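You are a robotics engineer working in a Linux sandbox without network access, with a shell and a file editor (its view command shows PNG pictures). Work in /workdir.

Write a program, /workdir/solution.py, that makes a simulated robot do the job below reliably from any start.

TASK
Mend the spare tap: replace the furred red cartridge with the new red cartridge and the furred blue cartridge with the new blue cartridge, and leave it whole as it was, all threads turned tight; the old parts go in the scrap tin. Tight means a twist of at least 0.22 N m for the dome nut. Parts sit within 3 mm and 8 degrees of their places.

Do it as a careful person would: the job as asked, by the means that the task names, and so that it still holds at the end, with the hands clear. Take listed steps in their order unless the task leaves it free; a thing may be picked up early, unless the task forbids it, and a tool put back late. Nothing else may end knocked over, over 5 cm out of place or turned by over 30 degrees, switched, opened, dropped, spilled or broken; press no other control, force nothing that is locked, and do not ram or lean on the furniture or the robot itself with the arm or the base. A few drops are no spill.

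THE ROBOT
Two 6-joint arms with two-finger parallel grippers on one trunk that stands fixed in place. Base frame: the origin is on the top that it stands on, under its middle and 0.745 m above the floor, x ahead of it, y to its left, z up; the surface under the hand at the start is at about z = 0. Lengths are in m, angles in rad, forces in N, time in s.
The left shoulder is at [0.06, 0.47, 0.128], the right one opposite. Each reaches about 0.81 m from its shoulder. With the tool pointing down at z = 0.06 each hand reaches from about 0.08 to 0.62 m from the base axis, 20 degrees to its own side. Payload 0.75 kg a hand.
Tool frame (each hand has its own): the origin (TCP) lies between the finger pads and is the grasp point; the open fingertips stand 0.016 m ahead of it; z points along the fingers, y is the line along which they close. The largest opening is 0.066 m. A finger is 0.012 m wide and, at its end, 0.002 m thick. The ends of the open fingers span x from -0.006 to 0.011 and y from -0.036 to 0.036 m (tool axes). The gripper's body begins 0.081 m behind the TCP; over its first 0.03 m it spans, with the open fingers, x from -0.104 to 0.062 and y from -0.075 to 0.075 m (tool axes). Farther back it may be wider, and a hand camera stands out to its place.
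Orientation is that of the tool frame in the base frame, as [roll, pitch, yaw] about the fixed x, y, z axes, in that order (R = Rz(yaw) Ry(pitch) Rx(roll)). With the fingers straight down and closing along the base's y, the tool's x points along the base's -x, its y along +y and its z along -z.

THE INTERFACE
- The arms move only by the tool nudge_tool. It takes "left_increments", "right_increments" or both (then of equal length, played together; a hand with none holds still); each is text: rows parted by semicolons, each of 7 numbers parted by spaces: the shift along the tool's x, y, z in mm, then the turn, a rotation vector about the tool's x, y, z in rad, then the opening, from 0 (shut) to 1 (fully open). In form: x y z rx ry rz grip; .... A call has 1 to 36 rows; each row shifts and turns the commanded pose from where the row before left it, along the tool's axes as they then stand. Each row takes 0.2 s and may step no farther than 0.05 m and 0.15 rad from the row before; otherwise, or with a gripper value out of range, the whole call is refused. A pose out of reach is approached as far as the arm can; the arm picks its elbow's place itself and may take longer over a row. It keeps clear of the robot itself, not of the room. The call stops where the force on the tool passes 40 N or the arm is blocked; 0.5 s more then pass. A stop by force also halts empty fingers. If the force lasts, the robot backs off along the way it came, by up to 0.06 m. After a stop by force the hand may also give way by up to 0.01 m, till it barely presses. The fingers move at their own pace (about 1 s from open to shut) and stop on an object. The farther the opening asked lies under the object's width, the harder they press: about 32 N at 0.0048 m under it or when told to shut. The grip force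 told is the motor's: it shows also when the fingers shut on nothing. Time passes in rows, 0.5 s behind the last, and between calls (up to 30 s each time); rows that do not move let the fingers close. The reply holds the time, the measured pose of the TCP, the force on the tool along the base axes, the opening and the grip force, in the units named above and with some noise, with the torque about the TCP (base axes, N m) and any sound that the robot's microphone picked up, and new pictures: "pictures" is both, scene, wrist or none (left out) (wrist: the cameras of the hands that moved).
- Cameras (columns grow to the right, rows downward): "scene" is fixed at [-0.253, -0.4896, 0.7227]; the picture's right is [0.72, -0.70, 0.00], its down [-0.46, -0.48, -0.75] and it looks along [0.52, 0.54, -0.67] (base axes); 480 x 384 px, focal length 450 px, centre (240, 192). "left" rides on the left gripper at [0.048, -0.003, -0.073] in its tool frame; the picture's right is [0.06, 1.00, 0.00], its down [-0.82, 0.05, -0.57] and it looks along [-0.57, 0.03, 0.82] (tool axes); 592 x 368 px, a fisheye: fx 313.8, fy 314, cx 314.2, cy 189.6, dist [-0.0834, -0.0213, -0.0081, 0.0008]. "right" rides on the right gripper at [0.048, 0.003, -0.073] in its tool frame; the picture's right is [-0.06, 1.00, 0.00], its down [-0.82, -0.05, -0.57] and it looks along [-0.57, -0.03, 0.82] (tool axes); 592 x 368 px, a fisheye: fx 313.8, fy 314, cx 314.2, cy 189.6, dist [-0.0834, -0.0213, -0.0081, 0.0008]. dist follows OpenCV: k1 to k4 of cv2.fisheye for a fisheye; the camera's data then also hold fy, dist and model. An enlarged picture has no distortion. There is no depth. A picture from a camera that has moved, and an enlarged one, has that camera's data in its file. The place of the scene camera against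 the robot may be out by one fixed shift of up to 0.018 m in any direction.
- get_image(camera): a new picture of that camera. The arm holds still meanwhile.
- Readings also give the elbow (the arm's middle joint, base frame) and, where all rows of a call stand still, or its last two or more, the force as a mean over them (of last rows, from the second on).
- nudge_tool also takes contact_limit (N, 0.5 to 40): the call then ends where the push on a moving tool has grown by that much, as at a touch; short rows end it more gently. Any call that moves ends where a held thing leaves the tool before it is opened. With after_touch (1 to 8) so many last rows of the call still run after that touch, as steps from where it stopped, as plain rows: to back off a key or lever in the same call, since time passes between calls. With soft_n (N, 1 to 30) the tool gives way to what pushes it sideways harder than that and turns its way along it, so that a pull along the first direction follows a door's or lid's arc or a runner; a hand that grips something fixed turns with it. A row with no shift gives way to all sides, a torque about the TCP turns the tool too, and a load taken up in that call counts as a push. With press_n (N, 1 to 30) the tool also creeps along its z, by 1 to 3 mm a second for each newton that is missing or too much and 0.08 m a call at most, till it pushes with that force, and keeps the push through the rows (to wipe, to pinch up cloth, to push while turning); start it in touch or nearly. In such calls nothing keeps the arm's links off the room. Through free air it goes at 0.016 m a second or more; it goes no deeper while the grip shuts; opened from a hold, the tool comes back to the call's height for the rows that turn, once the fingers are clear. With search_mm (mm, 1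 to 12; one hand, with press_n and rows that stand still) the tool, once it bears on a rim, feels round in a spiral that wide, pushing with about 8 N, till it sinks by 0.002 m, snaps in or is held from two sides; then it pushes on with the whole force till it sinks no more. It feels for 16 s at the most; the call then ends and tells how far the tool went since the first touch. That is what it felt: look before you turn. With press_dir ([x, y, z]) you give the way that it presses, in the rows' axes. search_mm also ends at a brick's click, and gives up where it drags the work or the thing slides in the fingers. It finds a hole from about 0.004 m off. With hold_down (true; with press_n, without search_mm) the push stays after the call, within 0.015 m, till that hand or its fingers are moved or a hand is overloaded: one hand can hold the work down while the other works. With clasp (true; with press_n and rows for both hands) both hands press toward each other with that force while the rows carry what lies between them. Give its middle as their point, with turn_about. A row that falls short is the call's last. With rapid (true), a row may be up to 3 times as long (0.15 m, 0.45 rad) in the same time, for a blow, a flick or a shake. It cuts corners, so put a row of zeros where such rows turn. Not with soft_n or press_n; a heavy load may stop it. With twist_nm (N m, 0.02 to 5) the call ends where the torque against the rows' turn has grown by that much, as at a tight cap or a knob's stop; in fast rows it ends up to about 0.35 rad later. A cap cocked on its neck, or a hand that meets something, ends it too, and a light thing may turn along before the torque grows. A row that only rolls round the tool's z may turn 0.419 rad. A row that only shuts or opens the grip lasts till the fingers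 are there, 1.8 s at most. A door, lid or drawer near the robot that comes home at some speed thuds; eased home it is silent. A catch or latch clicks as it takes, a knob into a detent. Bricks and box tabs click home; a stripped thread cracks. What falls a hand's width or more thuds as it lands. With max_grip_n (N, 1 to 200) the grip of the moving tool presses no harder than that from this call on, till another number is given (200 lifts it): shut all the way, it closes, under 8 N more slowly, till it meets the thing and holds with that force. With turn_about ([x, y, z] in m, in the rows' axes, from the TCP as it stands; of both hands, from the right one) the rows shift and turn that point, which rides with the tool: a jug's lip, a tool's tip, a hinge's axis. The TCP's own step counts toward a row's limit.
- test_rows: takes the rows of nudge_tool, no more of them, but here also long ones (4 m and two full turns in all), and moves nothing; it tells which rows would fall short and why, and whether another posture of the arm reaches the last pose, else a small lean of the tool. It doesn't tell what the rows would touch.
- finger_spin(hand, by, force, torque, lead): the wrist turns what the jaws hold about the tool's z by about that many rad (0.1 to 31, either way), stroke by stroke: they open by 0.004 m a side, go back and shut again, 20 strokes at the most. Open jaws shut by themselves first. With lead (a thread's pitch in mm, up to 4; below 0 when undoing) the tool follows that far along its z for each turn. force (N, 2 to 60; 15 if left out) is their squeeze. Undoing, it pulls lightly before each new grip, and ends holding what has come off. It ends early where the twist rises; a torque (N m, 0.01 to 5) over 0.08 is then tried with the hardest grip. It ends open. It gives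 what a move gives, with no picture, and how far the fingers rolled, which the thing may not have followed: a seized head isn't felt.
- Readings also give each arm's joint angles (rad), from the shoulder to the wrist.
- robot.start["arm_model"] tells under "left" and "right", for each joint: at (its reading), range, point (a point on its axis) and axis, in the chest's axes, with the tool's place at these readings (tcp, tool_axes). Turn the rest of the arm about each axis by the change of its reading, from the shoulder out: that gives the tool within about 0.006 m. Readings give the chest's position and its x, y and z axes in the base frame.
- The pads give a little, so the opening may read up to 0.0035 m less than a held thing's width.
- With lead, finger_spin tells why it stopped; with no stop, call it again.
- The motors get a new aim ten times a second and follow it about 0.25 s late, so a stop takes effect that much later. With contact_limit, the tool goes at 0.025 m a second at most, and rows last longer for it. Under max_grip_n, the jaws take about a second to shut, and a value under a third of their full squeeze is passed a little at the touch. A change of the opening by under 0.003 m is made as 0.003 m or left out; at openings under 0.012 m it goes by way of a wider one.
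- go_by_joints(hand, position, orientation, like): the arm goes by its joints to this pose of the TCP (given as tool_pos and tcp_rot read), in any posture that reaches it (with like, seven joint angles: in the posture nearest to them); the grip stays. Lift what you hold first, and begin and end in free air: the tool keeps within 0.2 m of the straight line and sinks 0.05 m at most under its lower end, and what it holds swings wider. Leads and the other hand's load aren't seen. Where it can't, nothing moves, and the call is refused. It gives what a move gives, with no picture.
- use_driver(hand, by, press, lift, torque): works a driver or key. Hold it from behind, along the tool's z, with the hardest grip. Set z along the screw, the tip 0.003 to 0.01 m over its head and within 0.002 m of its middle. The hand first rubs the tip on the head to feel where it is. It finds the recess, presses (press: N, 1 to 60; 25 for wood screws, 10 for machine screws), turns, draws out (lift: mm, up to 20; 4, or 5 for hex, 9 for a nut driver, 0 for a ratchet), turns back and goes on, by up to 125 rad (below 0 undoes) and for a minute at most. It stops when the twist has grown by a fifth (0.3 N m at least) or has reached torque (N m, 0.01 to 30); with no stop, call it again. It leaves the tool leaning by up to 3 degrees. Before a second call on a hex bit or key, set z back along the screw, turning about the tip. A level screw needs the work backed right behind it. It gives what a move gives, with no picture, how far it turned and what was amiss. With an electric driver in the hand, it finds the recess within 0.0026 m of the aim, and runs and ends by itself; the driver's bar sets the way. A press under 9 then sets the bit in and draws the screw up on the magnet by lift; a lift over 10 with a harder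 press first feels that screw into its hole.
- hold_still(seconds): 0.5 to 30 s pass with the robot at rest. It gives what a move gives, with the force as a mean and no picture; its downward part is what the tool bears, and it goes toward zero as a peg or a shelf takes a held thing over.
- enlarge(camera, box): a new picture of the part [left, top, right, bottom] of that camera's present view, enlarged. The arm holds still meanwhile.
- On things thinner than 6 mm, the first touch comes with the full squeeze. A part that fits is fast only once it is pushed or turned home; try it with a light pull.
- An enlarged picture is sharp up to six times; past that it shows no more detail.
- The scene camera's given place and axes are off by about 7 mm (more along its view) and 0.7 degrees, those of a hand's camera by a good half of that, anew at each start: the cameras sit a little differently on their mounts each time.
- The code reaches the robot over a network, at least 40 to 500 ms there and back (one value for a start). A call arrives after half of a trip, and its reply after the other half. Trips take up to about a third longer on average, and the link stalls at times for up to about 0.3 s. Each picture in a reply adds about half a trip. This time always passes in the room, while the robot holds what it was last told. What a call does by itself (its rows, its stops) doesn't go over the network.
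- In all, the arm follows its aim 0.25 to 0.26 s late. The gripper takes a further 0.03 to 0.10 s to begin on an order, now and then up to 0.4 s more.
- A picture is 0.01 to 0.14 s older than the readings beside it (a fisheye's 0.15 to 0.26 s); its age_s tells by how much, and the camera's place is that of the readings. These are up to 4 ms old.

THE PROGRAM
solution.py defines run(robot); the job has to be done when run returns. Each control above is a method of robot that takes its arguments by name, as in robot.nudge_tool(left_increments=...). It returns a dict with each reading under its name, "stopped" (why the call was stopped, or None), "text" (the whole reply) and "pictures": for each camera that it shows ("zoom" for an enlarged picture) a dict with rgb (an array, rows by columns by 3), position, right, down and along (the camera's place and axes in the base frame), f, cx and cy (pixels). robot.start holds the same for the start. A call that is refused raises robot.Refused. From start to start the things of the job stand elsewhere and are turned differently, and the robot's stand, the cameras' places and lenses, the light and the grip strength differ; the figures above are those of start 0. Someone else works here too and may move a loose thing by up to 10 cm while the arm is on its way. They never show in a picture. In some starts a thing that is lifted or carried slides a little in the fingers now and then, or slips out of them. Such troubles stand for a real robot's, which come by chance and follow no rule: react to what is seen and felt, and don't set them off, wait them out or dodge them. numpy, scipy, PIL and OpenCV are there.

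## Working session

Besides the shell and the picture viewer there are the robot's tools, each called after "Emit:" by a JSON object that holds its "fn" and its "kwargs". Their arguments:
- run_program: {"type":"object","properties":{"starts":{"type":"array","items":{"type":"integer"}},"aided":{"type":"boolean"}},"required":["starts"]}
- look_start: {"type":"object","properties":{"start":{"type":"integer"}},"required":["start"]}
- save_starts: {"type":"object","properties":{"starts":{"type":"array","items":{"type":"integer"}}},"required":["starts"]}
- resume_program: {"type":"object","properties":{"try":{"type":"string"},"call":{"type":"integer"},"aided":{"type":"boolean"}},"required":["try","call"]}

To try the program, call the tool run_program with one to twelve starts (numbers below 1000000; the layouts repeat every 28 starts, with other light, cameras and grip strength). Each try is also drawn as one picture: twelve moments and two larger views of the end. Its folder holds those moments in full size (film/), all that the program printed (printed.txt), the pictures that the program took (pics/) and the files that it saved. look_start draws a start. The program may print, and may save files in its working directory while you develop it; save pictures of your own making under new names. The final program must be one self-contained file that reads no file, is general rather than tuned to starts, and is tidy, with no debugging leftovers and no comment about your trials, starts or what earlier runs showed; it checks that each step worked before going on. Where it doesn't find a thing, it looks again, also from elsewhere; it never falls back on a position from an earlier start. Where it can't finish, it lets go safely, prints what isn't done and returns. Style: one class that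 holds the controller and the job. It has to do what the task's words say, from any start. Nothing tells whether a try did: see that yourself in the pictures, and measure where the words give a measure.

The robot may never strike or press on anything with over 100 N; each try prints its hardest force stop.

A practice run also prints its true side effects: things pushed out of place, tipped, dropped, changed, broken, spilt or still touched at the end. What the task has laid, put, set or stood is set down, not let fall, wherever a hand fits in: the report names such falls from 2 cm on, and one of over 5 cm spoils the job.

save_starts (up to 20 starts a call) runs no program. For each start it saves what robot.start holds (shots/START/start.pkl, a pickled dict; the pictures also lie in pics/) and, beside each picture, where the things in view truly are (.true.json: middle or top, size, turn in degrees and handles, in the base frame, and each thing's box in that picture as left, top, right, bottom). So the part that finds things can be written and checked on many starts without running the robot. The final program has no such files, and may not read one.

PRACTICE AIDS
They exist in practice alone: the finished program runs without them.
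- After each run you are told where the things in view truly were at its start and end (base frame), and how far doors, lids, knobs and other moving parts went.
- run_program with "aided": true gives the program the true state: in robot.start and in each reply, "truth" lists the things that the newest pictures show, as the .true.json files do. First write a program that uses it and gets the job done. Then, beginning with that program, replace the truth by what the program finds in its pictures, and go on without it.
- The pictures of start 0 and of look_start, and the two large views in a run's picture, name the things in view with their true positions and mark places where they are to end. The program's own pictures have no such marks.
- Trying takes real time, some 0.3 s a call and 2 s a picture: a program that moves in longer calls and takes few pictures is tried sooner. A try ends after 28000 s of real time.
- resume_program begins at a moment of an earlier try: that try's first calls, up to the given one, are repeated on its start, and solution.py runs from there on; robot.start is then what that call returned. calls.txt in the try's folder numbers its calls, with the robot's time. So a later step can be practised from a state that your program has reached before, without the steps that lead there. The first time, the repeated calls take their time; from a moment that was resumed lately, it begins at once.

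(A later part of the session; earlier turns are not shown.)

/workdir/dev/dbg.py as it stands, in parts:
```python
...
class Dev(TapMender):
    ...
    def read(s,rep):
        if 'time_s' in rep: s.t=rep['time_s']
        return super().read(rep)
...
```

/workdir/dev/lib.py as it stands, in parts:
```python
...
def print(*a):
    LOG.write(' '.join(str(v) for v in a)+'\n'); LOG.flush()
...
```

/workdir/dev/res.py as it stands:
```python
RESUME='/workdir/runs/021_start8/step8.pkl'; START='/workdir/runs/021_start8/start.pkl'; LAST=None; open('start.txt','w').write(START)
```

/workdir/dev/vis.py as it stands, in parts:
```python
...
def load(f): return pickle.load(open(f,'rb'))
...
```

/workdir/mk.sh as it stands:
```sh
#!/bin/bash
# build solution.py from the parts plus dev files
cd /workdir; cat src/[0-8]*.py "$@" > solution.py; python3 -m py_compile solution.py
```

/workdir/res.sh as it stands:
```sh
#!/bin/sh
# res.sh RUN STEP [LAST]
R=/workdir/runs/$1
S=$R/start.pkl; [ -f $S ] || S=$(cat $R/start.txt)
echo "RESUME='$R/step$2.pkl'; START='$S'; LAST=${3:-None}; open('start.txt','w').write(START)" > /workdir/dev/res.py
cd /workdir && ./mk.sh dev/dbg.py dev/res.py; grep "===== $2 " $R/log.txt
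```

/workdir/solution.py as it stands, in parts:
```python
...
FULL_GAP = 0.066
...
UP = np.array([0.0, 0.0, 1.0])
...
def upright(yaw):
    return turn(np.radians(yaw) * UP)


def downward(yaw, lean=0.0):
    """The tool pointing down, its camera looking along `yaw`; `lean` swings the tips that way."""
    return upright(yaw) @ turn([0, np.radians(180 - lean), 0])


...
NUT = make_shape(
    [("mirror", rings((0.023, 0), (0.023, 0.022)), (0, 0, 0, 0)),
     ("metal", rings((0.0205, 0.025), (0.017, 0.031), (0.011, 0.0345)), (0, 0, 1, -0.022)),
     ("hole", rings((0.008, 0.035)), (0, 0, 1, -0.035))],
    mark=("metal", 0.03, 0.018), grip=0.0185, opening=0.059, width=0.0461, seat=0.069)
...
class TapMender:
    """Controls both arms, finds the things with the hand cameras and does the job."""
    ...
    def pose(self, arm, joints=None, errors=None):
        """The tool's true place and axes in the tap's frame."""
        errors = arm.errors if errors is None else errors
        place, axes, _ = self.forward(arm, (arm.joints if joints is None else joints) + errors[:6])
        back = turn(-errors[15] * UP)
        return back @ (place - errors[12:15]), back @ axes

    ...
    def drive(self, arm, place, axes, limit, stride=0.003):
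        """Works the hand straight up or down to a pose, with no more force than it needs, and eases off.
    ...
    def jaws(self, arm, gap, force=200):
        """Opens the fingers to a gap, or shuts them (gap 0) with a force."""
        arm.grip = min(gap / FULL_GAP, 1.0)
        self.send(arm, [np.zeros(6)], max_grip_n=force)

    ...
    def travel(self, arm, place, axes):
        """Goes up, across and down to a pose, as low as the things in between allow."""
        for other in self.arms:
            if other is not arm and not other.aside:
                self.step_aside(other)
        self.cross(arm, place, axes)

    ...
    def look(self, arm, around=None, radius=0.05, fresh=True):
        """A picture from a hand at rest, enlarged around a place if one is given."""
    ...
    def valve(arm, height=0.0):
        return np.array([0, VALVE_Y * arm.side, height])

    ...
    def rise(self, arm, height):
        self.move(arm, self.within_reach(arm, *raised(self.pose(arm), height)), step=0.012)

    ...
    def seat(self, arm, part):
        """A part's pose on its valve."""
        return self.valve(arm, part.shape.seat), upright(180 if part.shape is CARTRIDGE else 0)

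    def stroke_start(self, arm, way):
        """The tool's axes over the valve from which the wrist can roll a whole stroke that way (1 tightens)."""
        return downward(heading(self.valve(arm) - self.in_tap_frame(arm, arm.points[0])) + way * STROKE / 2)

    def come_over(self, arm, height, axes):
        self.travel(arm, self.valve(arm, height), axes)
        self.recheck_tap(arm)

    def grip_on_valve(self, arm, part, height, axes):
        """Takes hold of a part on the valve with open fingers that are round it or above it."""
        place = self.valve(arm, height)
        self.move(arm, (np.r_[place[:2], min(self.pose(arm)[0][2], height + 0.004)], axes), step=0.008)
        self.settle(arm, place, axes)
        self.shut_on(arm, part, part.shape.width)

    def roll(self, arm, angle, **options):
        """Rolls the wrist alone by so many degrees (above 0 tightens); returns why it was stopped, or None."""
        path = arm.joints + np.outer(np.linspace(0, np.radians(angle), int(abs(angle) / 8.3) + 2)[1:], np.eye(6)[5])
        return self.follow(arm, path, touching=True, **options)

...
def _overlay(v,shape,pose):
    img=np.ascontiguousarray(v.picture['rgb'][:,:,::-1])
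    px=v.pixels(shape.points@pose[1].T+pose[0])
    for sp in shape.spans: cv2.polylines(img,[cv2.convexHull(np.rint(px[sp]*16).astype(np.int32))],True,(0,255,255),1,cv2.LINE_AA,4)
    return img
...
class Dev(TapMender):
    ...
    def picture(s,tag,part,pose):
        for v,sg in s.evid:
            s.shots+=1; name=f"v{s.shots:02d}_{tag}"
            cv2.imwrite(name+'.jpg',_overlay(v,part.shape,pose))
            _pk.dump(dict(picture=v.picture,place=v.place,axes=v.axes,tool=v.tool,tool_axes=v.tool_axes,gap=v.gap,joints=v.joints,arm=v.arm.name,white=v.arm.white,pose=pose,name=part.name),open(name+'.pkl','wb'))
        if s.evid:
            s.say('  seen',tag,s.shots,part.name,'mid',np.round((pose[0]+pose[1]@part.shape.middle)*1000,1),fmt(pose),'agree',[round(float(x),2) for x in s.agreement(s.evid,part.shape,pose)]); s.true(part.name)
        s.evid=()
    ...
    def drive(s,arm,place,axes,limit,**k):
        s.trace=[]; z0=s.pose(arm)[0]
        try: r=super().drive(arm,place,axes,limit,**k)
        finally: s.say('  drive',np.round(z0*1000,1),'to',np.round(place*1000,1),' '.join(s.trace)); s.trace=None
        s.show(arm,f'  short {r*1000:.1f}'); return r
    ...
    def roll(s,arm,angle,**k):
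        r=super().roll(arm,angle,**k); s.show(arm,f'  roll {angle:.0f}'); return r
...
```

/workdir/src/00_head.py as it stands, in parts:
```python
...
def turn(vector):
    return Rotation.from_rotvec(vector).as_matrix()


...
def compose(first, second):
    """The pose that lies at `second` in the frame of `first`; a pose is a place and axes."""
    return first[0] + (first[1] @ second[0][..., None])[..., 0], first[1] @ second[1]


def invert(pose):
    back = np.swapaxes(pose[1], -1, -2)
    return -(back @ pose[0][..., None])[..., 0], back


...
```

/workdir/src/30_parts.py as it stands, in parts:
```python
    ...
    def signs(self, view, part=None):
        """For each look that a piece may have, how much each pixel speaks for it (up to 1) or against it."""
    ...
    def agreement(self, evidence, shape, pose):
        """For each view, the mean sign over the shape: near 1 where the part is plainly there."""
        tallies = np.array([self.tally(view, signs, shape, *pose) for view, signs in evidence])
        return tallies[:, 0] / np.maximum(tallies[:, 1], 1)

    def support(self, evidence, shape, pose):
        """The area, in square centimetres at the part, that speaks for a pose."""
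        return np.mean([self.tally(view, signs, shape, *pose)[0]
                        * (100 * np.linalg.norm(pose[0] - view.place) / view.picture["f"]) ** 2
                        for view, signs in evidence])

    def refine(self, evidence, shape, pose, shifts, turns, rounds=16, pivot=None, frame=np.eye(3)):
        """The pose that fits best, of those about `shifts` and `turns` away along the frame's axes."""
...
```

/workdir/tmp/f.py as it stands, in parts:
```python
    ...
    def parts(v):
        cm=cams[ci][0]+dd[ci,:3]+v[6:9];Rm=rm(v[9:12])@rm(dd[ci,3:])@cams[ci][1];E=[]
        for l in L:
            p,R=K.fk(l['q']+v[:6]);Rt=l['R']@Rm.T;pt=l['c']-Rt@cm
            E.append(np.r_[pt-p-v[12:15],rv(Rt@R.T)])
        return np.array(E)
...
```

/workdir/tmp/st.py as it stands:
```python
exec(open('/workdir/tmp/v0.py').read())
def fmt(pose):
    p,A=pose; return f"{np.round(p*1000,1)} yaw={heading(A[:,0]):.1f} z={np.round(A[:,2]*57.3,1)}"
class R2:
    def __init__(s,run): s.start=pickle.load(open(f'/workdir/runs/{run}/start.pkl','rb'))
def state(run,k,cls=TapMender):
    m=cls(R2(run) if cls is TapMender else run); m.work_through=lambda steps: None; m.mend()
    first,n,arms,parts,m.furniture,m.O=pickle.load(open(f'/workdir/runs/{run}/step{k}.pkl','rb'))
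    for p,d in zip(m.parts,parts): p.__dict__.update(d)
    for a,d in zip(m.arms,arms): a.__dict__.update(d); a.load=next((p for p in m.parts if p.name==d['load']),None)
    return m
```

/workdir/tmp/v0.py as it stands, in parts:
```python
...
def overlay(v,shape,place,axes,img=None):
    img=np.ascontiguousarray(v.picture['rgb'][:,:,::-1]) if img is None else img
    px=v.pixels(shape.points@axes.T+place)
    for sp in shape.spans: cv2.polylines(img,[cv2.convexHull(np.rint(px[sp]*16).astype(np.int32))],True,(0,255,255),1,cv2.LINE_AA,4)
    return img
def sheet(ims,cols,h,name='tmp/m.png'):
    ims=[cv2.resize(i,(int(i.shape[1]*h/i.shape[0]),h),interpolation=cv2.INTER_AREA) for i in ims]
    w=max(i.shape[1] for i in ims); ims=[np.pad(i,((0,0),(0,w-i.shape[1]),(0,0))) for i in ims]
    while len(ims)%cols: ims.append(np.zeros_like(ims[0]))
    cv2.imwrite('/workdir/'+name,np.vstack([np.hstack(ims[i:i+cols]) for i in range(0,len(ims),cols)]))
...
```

```bash
cd /workdir && for s in 103 107; do sed -n '/===== 12/,/===== 13/p' runs/032_start$s/log.txt | cut -c1-200 | grep -v -E "drive|moved by"; echo; done
```

```text
[477 t=962] ===== 12 fetching the new blue cartridge cpu 39
[485 t=985]   seen insp 14 new blue cartridge mid [150.3 -81.7  15.4] [119.5 -83.4  14. ] yaw=86.6 z=[57.2  2.5 -1.2] agree [0.74, 0.7]
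[485 t=985] take right new blue cartridge [151.4 -82.   18.4] yaw=-177.5 z=[  7.    0.3 -56.9]
[489 t=998]   seen take 15 new blue cartridge mid [150.1 -81.6  15.4] [119.2 -83.7  14. ] yaw=87.1 z=[57.2  3.1 -1.2] agree [0.7]
[496 t=1009]   shut     r p=[151.5 -82.6  18.2] e=[-0.  -6.9  3.3] F=[-4.6 -4.   8.8] Mz=-0.01 gap=23.5 gf=33.1
[497 t=1011] put_down right new blue cartridge [  83.2 -239.2   21.4] yaw=2.5 z=[  2.5 -57.2  -0. ]
[500 t=1017]   in hand [32.6  0.   0.2] yaw=125.7 z=[-56.7  -0.    8.2] -> [33.3  0.2 -0.4] yaw=126.8 z=[-56.7  -0.5   8.4]
[500 t=1017]   seen hand 16 new blue cartridge mid [  81.3 -268.    60.5] [  79.7 -237.1   58.9] yaw=-1.4 z=[  2.3 -57.2  -0.7] agree [0.84]
[509 t=1033]   short 12.3 r p=[  86.1 -271.7   26.4] e=[  0.2  -8.1 -87.3] F=[-2.7 -0.2 10.5] Mz=0.06 gap=23.1 gf=32.9
[511 t=1036]   put [  84.7 -238.7   21.4] yaw=2.3 z=[  2.3 -57.3  -0. ]
[518 t=1056]   seen insp 18 new blue cartridge mid [  86.3 -270.7   23.2] [  84.7 -239.9   21.9] yaw=-3.5 z=[  2.2 -57.2  -1.2] agree [0.72, 0.85]
[518 t=1056] take right new blue cartridge [  86.  -271.9   26.2] yaw=92.2 z=[ -1.3  32.8 -46.9]
[522 t=1066]   seen take 19 new blue cartridge mid [  85.9 -269.4   23.2] [  84.1 -238.5   21.9] yaw=-3.3 z=[  2.5 -57.2  -1.2] agree [0.82]
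[533 t=1085]   settle 10 calls miss 0.92
[534 t=1086]   shut     r p=[  87.1 -271.2   25.8] e=[ -0.4  35.1 -88.3] F=[-7.9 -0.1  1.3] Mz=-0.01 gap=23.5 gf=32.4
[535 t=1088] put_down right new blue cartridge [  84.3 -245.6    9. ] yaw=-69.7 z=[-0.   0.  57.3]
[539 t=1099] TROUBLE the new blue cartridge has swung round in the fingers
[539 t=1099] recover
[542 t=1105] put_down right new blue cartridge [  84.4 -245.6    9. ] yaw=-71.4 z=[ 0.  -0.  57.3]
[545 t=1111]   in hand [18.7  0.8 28.9] yaw=16.2 z=[-34.7  -0.9 -45.6] -> [23.2  0.4 22.2] yaw=19.6 z=[-45.6  -0.2 -34.8]
[545 t=1111]   seen hand 20 new blue cartridge mid [  84.5 -245.8   80.5] [  88.6 -250.5   50.2] yaw=-70.7 z=[-8.7 12.3 55.3] agree [0.54]
[554 t=1127]   short 12.8 r p=[  87.8 -247.4   42. ] e=[ -0.6 -52.7 120.8] F=[ 3.9 -4.5  8.5] Mz=-0.05 gap=23.5 gf=33.0
[556 t=1131]   put [  85.8 -244.3    9. ] yaw=-71.8 z=[-0.  -0.  57.3]
[556 t=1131] ===== 13 taking off the cold tap head cpu 53

[466 t=864] ===== 12 fetching the new blue cartridge cpu 42
[474 t=884]   seen insp 14 new blue cartridge mid [ 159.1 -156.2   21.3] [ 128.6 -157.6   16.6] yaw=-20.8 z=[55.9  3.  12.3] agree [0.84, 0.66]
[474 t=884] take right new blue cartridge [ 159.8 -155.9   28.5] yaw=-176.9 z=[  7.    0.4 -56.9]
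[478 t=899]   seen take 15 new blue cartridge mid [ 158.4 -156.6   21.3] [ 127.9 -157.8   16.6] yaw=-21.2 z=[55.9  2.6 12.3] agree [0.89]
[486 t=911]   shut     r p=[ 160.4 -155.9   29.6] e=[ 0.  -7.   2.5] F=[-10.5  -5.9   1.7] Mz=0.0 gap=23.4 gf=32.9
[487 t=912] put_down right new blue cartridge [  61.  -239.2   25.6] yaw=-176.9 z=[  3.1 -57.2   0. ]
[490 t=918]   in hand [33.9  0.   8.9] yaw=-134.8 z=[-57.   -0.   -5.4] -> [34.  -0.3  9.5] yaw=-139.7 z=[-56.9   0.1  -6.5]
[490 t=918]   seen hand 16 new blue cartridge mid [  59.6 -273.    63.6] [  58.1 -242.2   65.2] yaw=-169.1 z=[  3.  -57.2   0.8] agree [0.92]
[501 t=934]   short 10.4 r p=[  64.1 -273.3   29.7] e=[  0.6   6.9 -87.3] F=[4.7 0.4 9.6] Mz=0.13 gap=23.4 gf=33.0
[503 t=937]   put [  62.3 -238.5   25.6] yaw=-177.3 z=[  2.7 -57.2  -0. ]
[510 t=954]   seen insp 18 new blue cartridge mid [  62.5 -271.7   21. ] [  59.8 -242.1   29.5] yaw=87.1 z=[  4.9 -55.8 -12.1] agree [0.81, 0.96]
[510 t=954] take right new blue cartridge [  62.5 -273.2   27.7] yaw=95.0 z=[ -2.9  32.7 -46.9]
[514 t=968]   seen take 19 new blue cartridge mid [  62.7 -271.1   21. ] [  60.  -241.5   29.5] yaw=87.1 z=[  4.9 -55.8 -12.1] agree [0.9]
[518 t=974]   shut     r p=[  62.2 -272.2   27.5] e=[ -0.4  34.9 -85.1] F=[ 0.  -0.5  4.8] Mz=0.11 gap=23.4 gf=31.9
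[519 t=975] put_down right new blue cartridge [  59.7 -239.3   25.5] yaw=5.0 z=[  5.  -57.1  -0. ]
[522 t=979]   in hand [26.3  0.  16. ] yaw=175.7 z=[-52.8  -0.  -22.2] -> [27.9 -0.3 13.6] yaw=174.5 z=[-54.    0.4 -19.1]
[522 t=979]   seen hand 20 new blue cartridge mid [  58.2 -270.6   61.1] [  55.2 -240.1   64.9] yaw=78.7 z=[  5.6 -56.9  -3.3] agree [0.88]
[532 t=994]   short 13.5 r p=[  65.4 -268.3   30.6] e=[  0.5  19.8 -85.5] F=[-2.3 -3.1  8.8] Mz=0.12 gap=23.4 gf=32.3
[534 t=997]   put [  62.8 -237.5   25.5] yaw=4.8 z=[  4.8 -57.1  -0. ]
[541 t=1014]   seen insp 22 new blue cartridge mid [  66.7 -272.2   21.2] [  63.8 -242.7   30. ] yaw=98.6 z=[  5.4 -55.6 -12.6] agree [0.82, 0.96]
[541 t=1014] take right new blue cartridge [  66.9 -273.8   27.9] yaw=95.6 z=[ -3.2  32.7 -46.9]
[545 t=1028]   seen take 23 new blue cartridge mid [  67.2 -271.4   21.2] [  64.4 -241.9   30. ] yaw=98.4 z=[  5.3 -55.7 -12.6] agree [0.91]
[552 t=1039]   shut     r p=[  68.5 -272.    27.3] e=[ -0.3  35.3 -84.5] F=[-11.9  -2.9   4.7] Mz=-0.12 gap=23.4 gf=33.2
[553 t=1040] put_down right new blue cartridge [  59.5 -239.3   25.4] yaw=-174.4 z=[  5.6 -57.   -0. ]
[556 t=1044]   in hand [26.3 -0.  15.4] yaw=-178.2 z=[-53.    0.  -21.8] -> [27.3 -0.  13.1] yaw=-177.5 z=[-53.9  -0.4 -19.4]
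[556 t=1044]   seen hand 24 new blue cartridge mid [  60.  -271.6   62.1] [  57.5 -241.    65.4] yaw=128.0 z=[  4.8 -57.   -2.4] agree [0.88]
[564 t=1056]   short 12.5 r p=[  64.7 -267.5   29.2] e=[  0.9  19.7 -83.6] F=[-7.9 -3.   9. ] Mz=-0.14 gap=23.0 gf=33.0
[566 t=1059]   put [  61.6 -237.5   25.4] yaw=5.6 z=[  5.6 -57.    0. ]
[573 t=1076]   seen insp 26 new blue cartridge mid [  59.5 -256.6   40.3] [  59.2 -265.6   69.8] yaw=71.8 z=[ -0.7  13.4 -55.7] agree [-1.0, -0.97]
[600 t=1122] candidates new blue cartridge ['[  -1.  -254.4   24.2] yaw=-163.0 z=[ 15.  -54.3 -10.4]']
[608 t=1149]   seen insp 28 new blue cartridge mid [   5.3 -283.5   22.2] [  -0.5 -253.1   22.5] yaw=-165.2 z=[ 14.3 -55.5  -1.4] agree [0.77, 0.9]
[608 t=1149] take right new blue cartridge [   7.4 -284.1   26.7] yaw=104.4 z=[ -8.2  31.8 -46.9]
[612 t=1160]   seen take 29 new blue cartridge mid [   5.5 -282.3   22.2] [  -0.4 -251.9   22.5] yaw=-165.2 z=[ 14.3 -55.5  -1.4] agree [0.84]
[616 t=1166]   shut     r p=[   6.9 -282.9   29.2] e=[  0.8  35.1 -74.9] F=[11.8  1.5  0.7] Mz=0.21 gap=27.7 gf=33.0
[617 t=1167] put_down right new blue cartridge [  -7. -270.    9.] yaw=0.8 z=[-0.   0.  57.3]
[621 t=1177]   in hand [22.2 -0.  23.8] yaw=-82.4 z=[-47.7   0.  -31.7] -> [21.9  1.9 23.5] yaw=-82.0 z=[-47.6  -0.4 -31.9]
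[621 t=1177]   seen hand 30 new blue cartridge mid [  -9.9 -269.7   76.6] [ -12.5 -269.7   45.8] yaw=0.7 z=[ 1.1 -0.1 57.3] agree [0.18]
[632 t=1195]   short 12.3 r p=[  -0.9 -276.2   40.8] e=[ -1.5 -56.4 105.3] F=[-4.9 -0.6  7.2] Mz=-0.13 gap=27.7 gf=33.1
[634 t=1198]   put [  -4.1 -269.3    9. ] yaw=0.6 z=[-0.  -0.  57.3]
[634 t=1198] TROUBLE the new blue cartridge could not be brought within reach
[634 t=1198] recover
[645 t=1220]   seen insp 32 new blue cartridge mid [  -2.9 -271.8   39.8] [  -4.8 -271.5    9. ] yaw=-8.1 z=[ 0.   0.  57.3] agree [0.73, 0.62]
[645 t=1220] ===== 13 taking off the cold tap head cpu 77
```

```bash
cd /workdir && cat > dev/x1.py <<'E'

def dump(m,names=('dome','furred red','spare tap')):
    for x in m.robot.truth:
        if any(n in x['name'] for n in names) and 'leaf' not in x['name'] and x['centre'][1]>-.05: print('  ',x['name'],x['centre'],x['yaw'],x.get('tilt'))
def experiment(m):
    a=m.left; nut=m.parts[1]
    m.jaws(a,FULL_GAP); m.rise(a,.03)
    for i,yaw in enumerate((-90,0)):
        m.travel(a,m.valve(a,.19)-upright(yaw)@[.03,0,0],downward(yaw,25))
        v=m.look(a,m.valve(a,.095),.05); cv2.imwrite(f'x{i}.jpg',_overlay(v,NUT,m.seat(a,nut)))
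        m.look(a); dump(m)
    axes=m.stroke_start(a,-1); m.jaws(a,NUT.opening); m.come_over(a,.175,axes)
    m.grip_on_valve(a,nut,NUT.seat+NUT.grip,axes); m.look(a); dump(m)
    for k in range(8):
        print(m.roll(a,-25),a.gap,m.pose(a)[0]*1000,a.force,a.moment); v=m.look(a); dump(m,('dome',))
        if k in (0,3,5,7): cv2.imwrite(f'x{k+2}.jpg',m.look(a,m.valve(a,.095),.05).picture['rgb'][:,:,::-1])
_wt=TapMender.work_through
TapMender.work_through=lambda s,steps: experiment(s)
E
./res.sh 032_start102 6; cat dev/x1.py >> solution.py
```

```text
[147 t=295] ===== 6 taking off the hot dome nut cpu 35
```

Emit:
{"fn": "resume_program", "kwargs": {"try": "032_start102", "call": 209, "aided": true}}

```text
start 102: the program ran to its end; ended at 514 s after 54 calls; force stops 1, the hardest at 50 N; side effects: dm hot nut is still touched; picture: runs/033_start102/film.png
truly, at the start (base frame, m): new red cartridge middle [0.238, -0.239, 0.04], turned 108.0 degrees; new blue cartridge middle [0.397, -0.197, 0.04], turned -36.0 degrees; dome nut middle [0.31, 0.09, 0.086], turned -90.0 degrees; hot tap head middle [0.31, 0.09, 0.123], turned -90.0 degrees; dome nut middle [0.31, -0.09, 0.086], turned -90.0 degrees; cold tap head middle [0.31, -0.09, 0.123], turned -90.0 degrees; scrap top [0.31, 0.228, 0.013], turned -90.0 degrees; spare tap middle [0.269, 0.0, 0.079], turned -90.0 degrees; scrap tin middle [0.31, 0.228, 0.021], turned -90.0 degrees; green work board middle [0.28, 0.0, 0.005], turned -90.0 degrees; spare tap leaflet middle [0.575, -0.037, 0.133], turned -88.0 degrees
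truly, at the end (base frame, m): new red cartridge middle [0.169, -0.09, 0.04], turned 134.0 degrees; new blue cartridge middle [0.397, -0.197, 0.04], turned -36.0 degrees; dome nut middle [0.31, 0.089, 0.09], turned -65.0 degrees; hot tap head middle [0.168, 0.22, 0.025], turned -90.0 degrees; dome nut middle [0.31, -0.091, 0.086], turned -90.0 degrees; cold tap head middle [0.31, -0.091, 0.123], turned -90.0 degrees; furred red cartridge middle [0.308, 0.089, 0.094], turned -92.0 degrees; scrap top [0.31, 0.227, 0.013], turned -90.0 degrees; scrap tin middle [0.31, 0.227, 0.021], turned -90.0 degrees; spare tap middle [0.269, -0.002, 0.079], turned -90.0 degrees; green work board middle [0.28, -0.001, 0.005], turned -90.0 degrees; spare tap leaflet middle [0.575, -0.037, 0.133], turned -88.0 degrees
   dome nut [0.31, 0.09, 0.091] 47.0 0
   furred red cartridge [0.308, 0.09, 0.094] -92.0 0
   spare tap [0.269, 0.0, 0.079] -90.0 0
   dome nut [0.31, 0.09, 0.091] 47.0 0
   furred red cartridge [0.308, 0.09, 0.094] -92.0 0
   spare tap [0.269, 0.0, 0.079] -90.0 0
   dome nut [0.31, 0.09, 0.091] 47.0 0
   furred red cartridge [0.308, 0.09, 0.094] -92.0 0
   spare tap [0.269, 0.0, 0.079] -90.0 0
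None 0.0464 [-0.145 90.4   85.981] [-0.2  0.3  2.6] [ 0.11  0.19 -0.74]
   dome nut [0.31, 0.09, 0.091] 50.0 0
None 0.0459 [ 6.707 93.006 85.885] [3.  3.1 1.3] [-0.2  -0.01 -0.5 ]
   dome nut [0.31, 0.09, 0.091] 50.0 0
None 0.0393 [ 12.483 101.523  85.133] [2.7 9.  9.1] [-0.47  0.09 -0.61]
   dome nut [0.31, 0.09, 0.091] 50.0 0
stopped in row 4 (left hand): the force on the tool passed its limit at 50 N (the readings are from after the stop); the commanded pose is now the measured one 0.0 [ 23.894 119.437  85.286] [5.2 6.9 4. ] [0.02 0.53 0.04]
   dome nut [0.31, 0.089, 0.091] -16.0 0
None 0.0 [ 25.101 123.61   85.674] [8.  5.7 8.9] [-0.18  0.41 -0.3 ]
   dome nut [0.31, 0.089, 0.091] -30.0 0
None 0.0 [ 25.686 124.298  85.972] [6.8 3.9 5.8] [-0.1   0.1  -0.14]
   dome nut [0.31, 0.089, 0.091] -48.0 0
None 0.0 [ 21.924 122.058  85.865] [3.3 5.5 0.7] [-0.32 -0.08 -0.04]
   dome nut [0.31, 0.089, 0.091] -60.0 0
None 0.0 [ 19.54  120.795  86.047] [4.2 3.4 3.6] [-0.49 -0.05 -0.16]
   dome nut [0.31, 0.089, 0.09] -65.0 0
```

```bash
cd /workdir && cat > dev/x1.py <<'E'

def dump(m,names=('dome',)):
    m.look(m.left)
    for x in m.robot.truth:
        if any(n in x['name'] for n in names) and 'leaf' not in x['name'] and x['centre'][1]>-.05: print('  ',x['name'],x['centre'],x['yaw'],x.get('tilt'))
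def experiment(m):
    a=m.left; nut=m.parts[1]
    m.jaws(a,FULL_GAP); m.rise(a,.03)
    axes=downward(0); m.jaws(a,NUT.opening); m.come_over(a,.175,axes)
    m.grip_on_valve(a,nut,NUT.seat+NUT.grip+.0045,axes); dump(m)
    p,R=m.pose(a)
    s=m.drive(a,m.valve(a,p[2]+.008),R,limit=6); print('pull',s); dump(m)
    if s<.002:
        s=m.drive(a,p-.003*UP,R,limit=4); print('down again',s); dump(m)
    for ang in (-30,60,-30,-30,-30,-30):
        print(ang,str(m.roll(a,ang,twist_nm=.25,slow=3))[:50],a.gap,m.pose(a)[0]*1000,a.moment); dump(m)
    p,R=m.pose(a)
    s=m.drive(a,m.valve(a,p[2]+.008),R,limit=6); print('pull',s); dump(m)
TapMender.work_through=lambda s,steps: experiment(s)
E
./res.sh 032_start102 6; cat dev/x1.py >> solution.py
```

```text
[147 t=295] ===== 6 taking off the hot dome nut cpu 35
```

Emit:
{"fn": "resume_program", "kwargs": {"try": "032_start102", "call": 209, "aided": true}}

```text
start 102: the program ran to its end; ended at 527 s after 57 calls; force stops 0; side effects: dm hot nut is still touched; picture: runs/034_start102/film.png
truly, at the start (base frame, m): new red cartridge middle [0.238, -0.239, 0.04], turned 108.0 degrees; new blue cartridge middle [0.397, -0.197, 0.04], turned -36.0 degrees; dome nut middle [0.31, 0.09, 0.086], turned -90.0 degrees; hot tap head middle [0.31, 0.09, 0.123], turned -90.0 degrees; dome nut middle [0.31, -0.09, 0.086], turned -90.0 degrees; cold tap head middle [0.31, -0.09, 0.123], turned -90.0 degrees; scrap top [0.31, 0.228, 0.013], turned -90.0 degrees; spare tap middle [0.269, 0.0, 0.079], turned -90.0 degrees; scrap tin middle [0.31, 0.228, 0.021], turned -90.0 degrees; green work board middle [0.28, 0.0, 0.005], turned -90.0 degrees; spare tap leaflet middle [0.575, -0.037, 0.133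], turned -88.0 degrees
truly, at the end (base frame, m): new red cartridge middle [0.169, -0.089, 0.04], turned 134.0 degrees; dome nut middle [0.311, 0.089, 0.101], turned 107.0 degrees; hot tap head middle [0.168, 0.221, 0.025], turned -90.0 degrees; dome nut middle [0.31, -0.09, 0.086], turned -90.0 degrees; cold tap head middle [0.31, -0.09, 0.123], turned -90.0 degrees; furred red cartridge middle [0.308, 0.09, 0.094], turned -92.0 degrees; scrap top [0.31, 0.228, 0.013], turned -90.0 degrees; spare tap middle [0.269, 0.0, 0.079], turned -90.0 degrees; green work board middle [0.28, 0.0, 0.005], turned -90.0 degrees; scrap tin middle [0.31, 0.228, 0.021], turned -90.0 degrees; spare tap leaflet middle [0.575, -0.037, 0.133], turned -88.0 degrees
   dome nut [0.31, 0.09, 0.091] 47.0 0
pull -0.0012015500548618469
   dome nut [0.31, 0.089, 0.1] 47.0 0
down again 0.002721563681266359
   dome nut [0.31, 0.09, 0.091] 47.0 0
-30 stopped in row 4 (left hand): the torque grew by t 0.0474 [-0.223 90.388 90.028] [0.21 0.23 0.07]
   dome nut [0.31, 0.09, 0.091] 49.0 0
60 None 0.0474 [ 0.272 91.181 89.741] [0.05 0.22 0.08]
   dome nut [0.311, 0.09, 0.091] -11.0 0
-30 None 0.0474 [-0.031 90.885 89.831] [ 0.29  0.21 -0.01]
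   dome nut [0.311, 0.09, 0.091] 19.0 0
-30 None 0.0474 [-0.127 90.787 89.834] [-0.24 -0.07 -0.02]
   dome nut [0.311, 0.09, 0.091] 48.0 0
-30 None 0.0474 [ 0.355 90.078 90.1  ] [ 0.07  0.1  -0.02]
   dome nut [0.311, 0.09, 0.091] 78.0 0
-30 None 0.0474 [-0.046 90.184 90.199] [ 0.13  0.16 -0.01]
   dome nut [0.31, 0.09, 0.091] 107.0 0
pull -0.0019247901454462896
   dome nut [0.311, 0.089, 0.101] 107.0 1
```

```bash
cd /workdir && cat > tmp/h1.py <<'E'
exec(open('/workdir/tmp/st.py').read())
import re
ims=[]
for run,k in (('032_start103',20),('032_start107',30),('031_start47',22),('031_start52',20),('032_start110',16),('031_start51',24)):
    m=state(run,12); part=next(p for p in m.parts if p.name=='new blue cartridge')
    v=load(m,f'runs/{run}/v{k}_hand.pkl'); sg=m.signs(v,part); sg['metal']*=0; ev=[(v,sg)]
    tool=(v.tool,v.tool_axes); base=compose(invert(tool),v.pose); print(run,fmt(base)); ims.append(overlay(v,part.shape,*v.pose))
    for sw in (-.3,-.15,0,.15,.3):
        p=m.refine(ev,part.shape,compose((tool[0],tool[1]@turn([0,sw,0])),base),(0.002, 0.0003, 0.002),(0.006, 0, 0.03),24,*tool)
        print('   ',sw,fmt(compose(invert(tool),p)),round(m.support(ev,part.shape,p),2),m.agreement(ev,part.shape,p))
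sheet(ims,3,400)
E
python3 tmp/h1.py
```

```text
032_start103 [23.2  0.4 22.2] yaw=19.6 z=[-45.6  -0.2 -34.8]
    -0.3 [18.   0.5 26.9] yaw=15.3 z=[-33.3  -0.5 -46.7] 6.87 [0.45]
    -0.15 [20.8  0.4 25. ] yaw=17.2 z=[-39.9  -0.4 -41.2] 7.34 [0.5]
    0 [23.2  0.3 22.3] yaw=19.4 z=[-45.6  -0.1 -34.8] 7.46 [0.54]
    0.15 [25.   0.3 21.5] yaw=24.0 z=[-50.2   0.  -27.6] 7.27 [0.57]
    0.3 [27.   0.3 19.8] yaw=31.8 z=[-53.8   0.1 -19.7] 6.59 [0.56]
032_start107 [21.9  1.9 23.5] yaw=-82.0 z=[-47.6  -0.4 -31.9]
    -0.3 [18.   3.3 29.5] yaw=-77.2 z=[-36.   -1.9 -44.5] 2.83 [0.17]
    -0.15 [19.9  2.9 26.9] yaw=-79.6 z=[-42.3  -1.2 -38.7] 2.89 [0.18]
    0 [21.7  2.7 23.9] yaw=-81.6 z=[-47.6  -0.8 -31.9] 2.94 [0.2]
    0.15 [23.1  2.6 23.1] yaw=-83.6 z=[-51.8  -0.6 -24.4] 2.75 [0.2]
    0.3 [24.4  2.5 21.6] yaw=-85.5 z=[-54.9  -0.6 -16.4] 2.41 [0.19]
031_start47 [25.9 -0.1 21.3] yaw=19.6 z=[-47.8   0.3 -31.6]
    -0.3 [22.7  0.1 26.4] yaw=15.0 z=[-36.3  -0.3 -44.3] 3.33 [0.19]
    -0.15 [24.3  0.2 24.4] yaw=16.8 z=[-42.5  -0.2 -38.4] 3.56 [0.21]
    0 [25.9 -0.  21.4] yaw=19.3 z=[-47.8   0.3 -31.6] 3.5 [0.23]
    0.15 [27.1 -0.2 21.2] yaw=24.3 z=[-52.    0.8 -24.1] 3.36 [0.23]
    0.3 [28.6 -0.3 19.4] yaw=33.9 z=[-55.    1.2 -16.1] 2.89 [0.22]
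031_start52 [23.   0.1 24.5] yaw=20.6 z=[-47.3  -0.  -32.3]
    -0.3 [19.   0.3 30.3] yaw=15.4 z=[-35.7  -0.4 -44.9] 1.68 [0.11]
    -0.15 [20.9  0.2 27.7] yaw=17.2 z=[-42.   -0.3 -39. ] 1.93 [0.13]
    0 [23.   0.1 24.5] yaw=20.2 z=[-47.3  -0.  -32.3] 2.14 [0.15]
    0.15 [24.2  0.1 24. ] yaw=25.6 z=[-51.6   0.1 -24.9] 2.06 [0.16]
    0.3 [25.9 -0.  22. ] yaw=35.3 z=[-54.8   0.4 -16.9] 1.79 [0.15]
032_start110 [-15.7   0.3  57.3] yaw=-0.2 z=[ 15.   -0.2 -55.3]
    -0.3 [-26.8   0.3  54.5] yaw=-0.4 z=[ 30.7  -0.3 -48.4] 0.58 [0.07]
    -0.15 [-19.7   0.4  56.1] yaw=-0.3 z=[ 23.1  -0.3 -52.4] 1.26 [0.14]
    0 [-15.8   0.4  57.5] yaw=-0.5 z=[ 15.   -0.3 -55.3] 1.88 [0.19]
    0.15 [-14.    0.4  58.6] yaw=-0.0 z=[  6.6  -0.2 -56.9] 1.04 [0.09]
    0.3 [-9.7  0.2 58.5] yaw=-0.0 z=[ -2.   -0.1 -57.3] 0.06 [0.]
031_start51 [21.2  2.6 24.4] yaw=-88.1 z=[-46.5  -1.5 -33.4]
    -0.3 [13.3  2.7 30.8] yaw=-89.7 z=[-34.6  -0.6 -45.7] 4.73 [0.3]
    -0.15 [17.4  3.  27.8] yaw=-89.2 z=[-41.   -0.8 -40. ] 4.75 [0.31]
    0 [20.8  3.3 25. ] yaw=-88.5 z=[-46.5  -1.2 -33.4] 4.61 [0.32]
    0.15 [23.9  3.1 22.5] yaw=-88.4 z=[-51.   -1.4 -26.1] 4.15 [0.3]
    0.3 [25.2  3.1 21.2] yaw=-88.2 z=[-54.3  -1.5 -18.2] 3.89 [0.31]
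```

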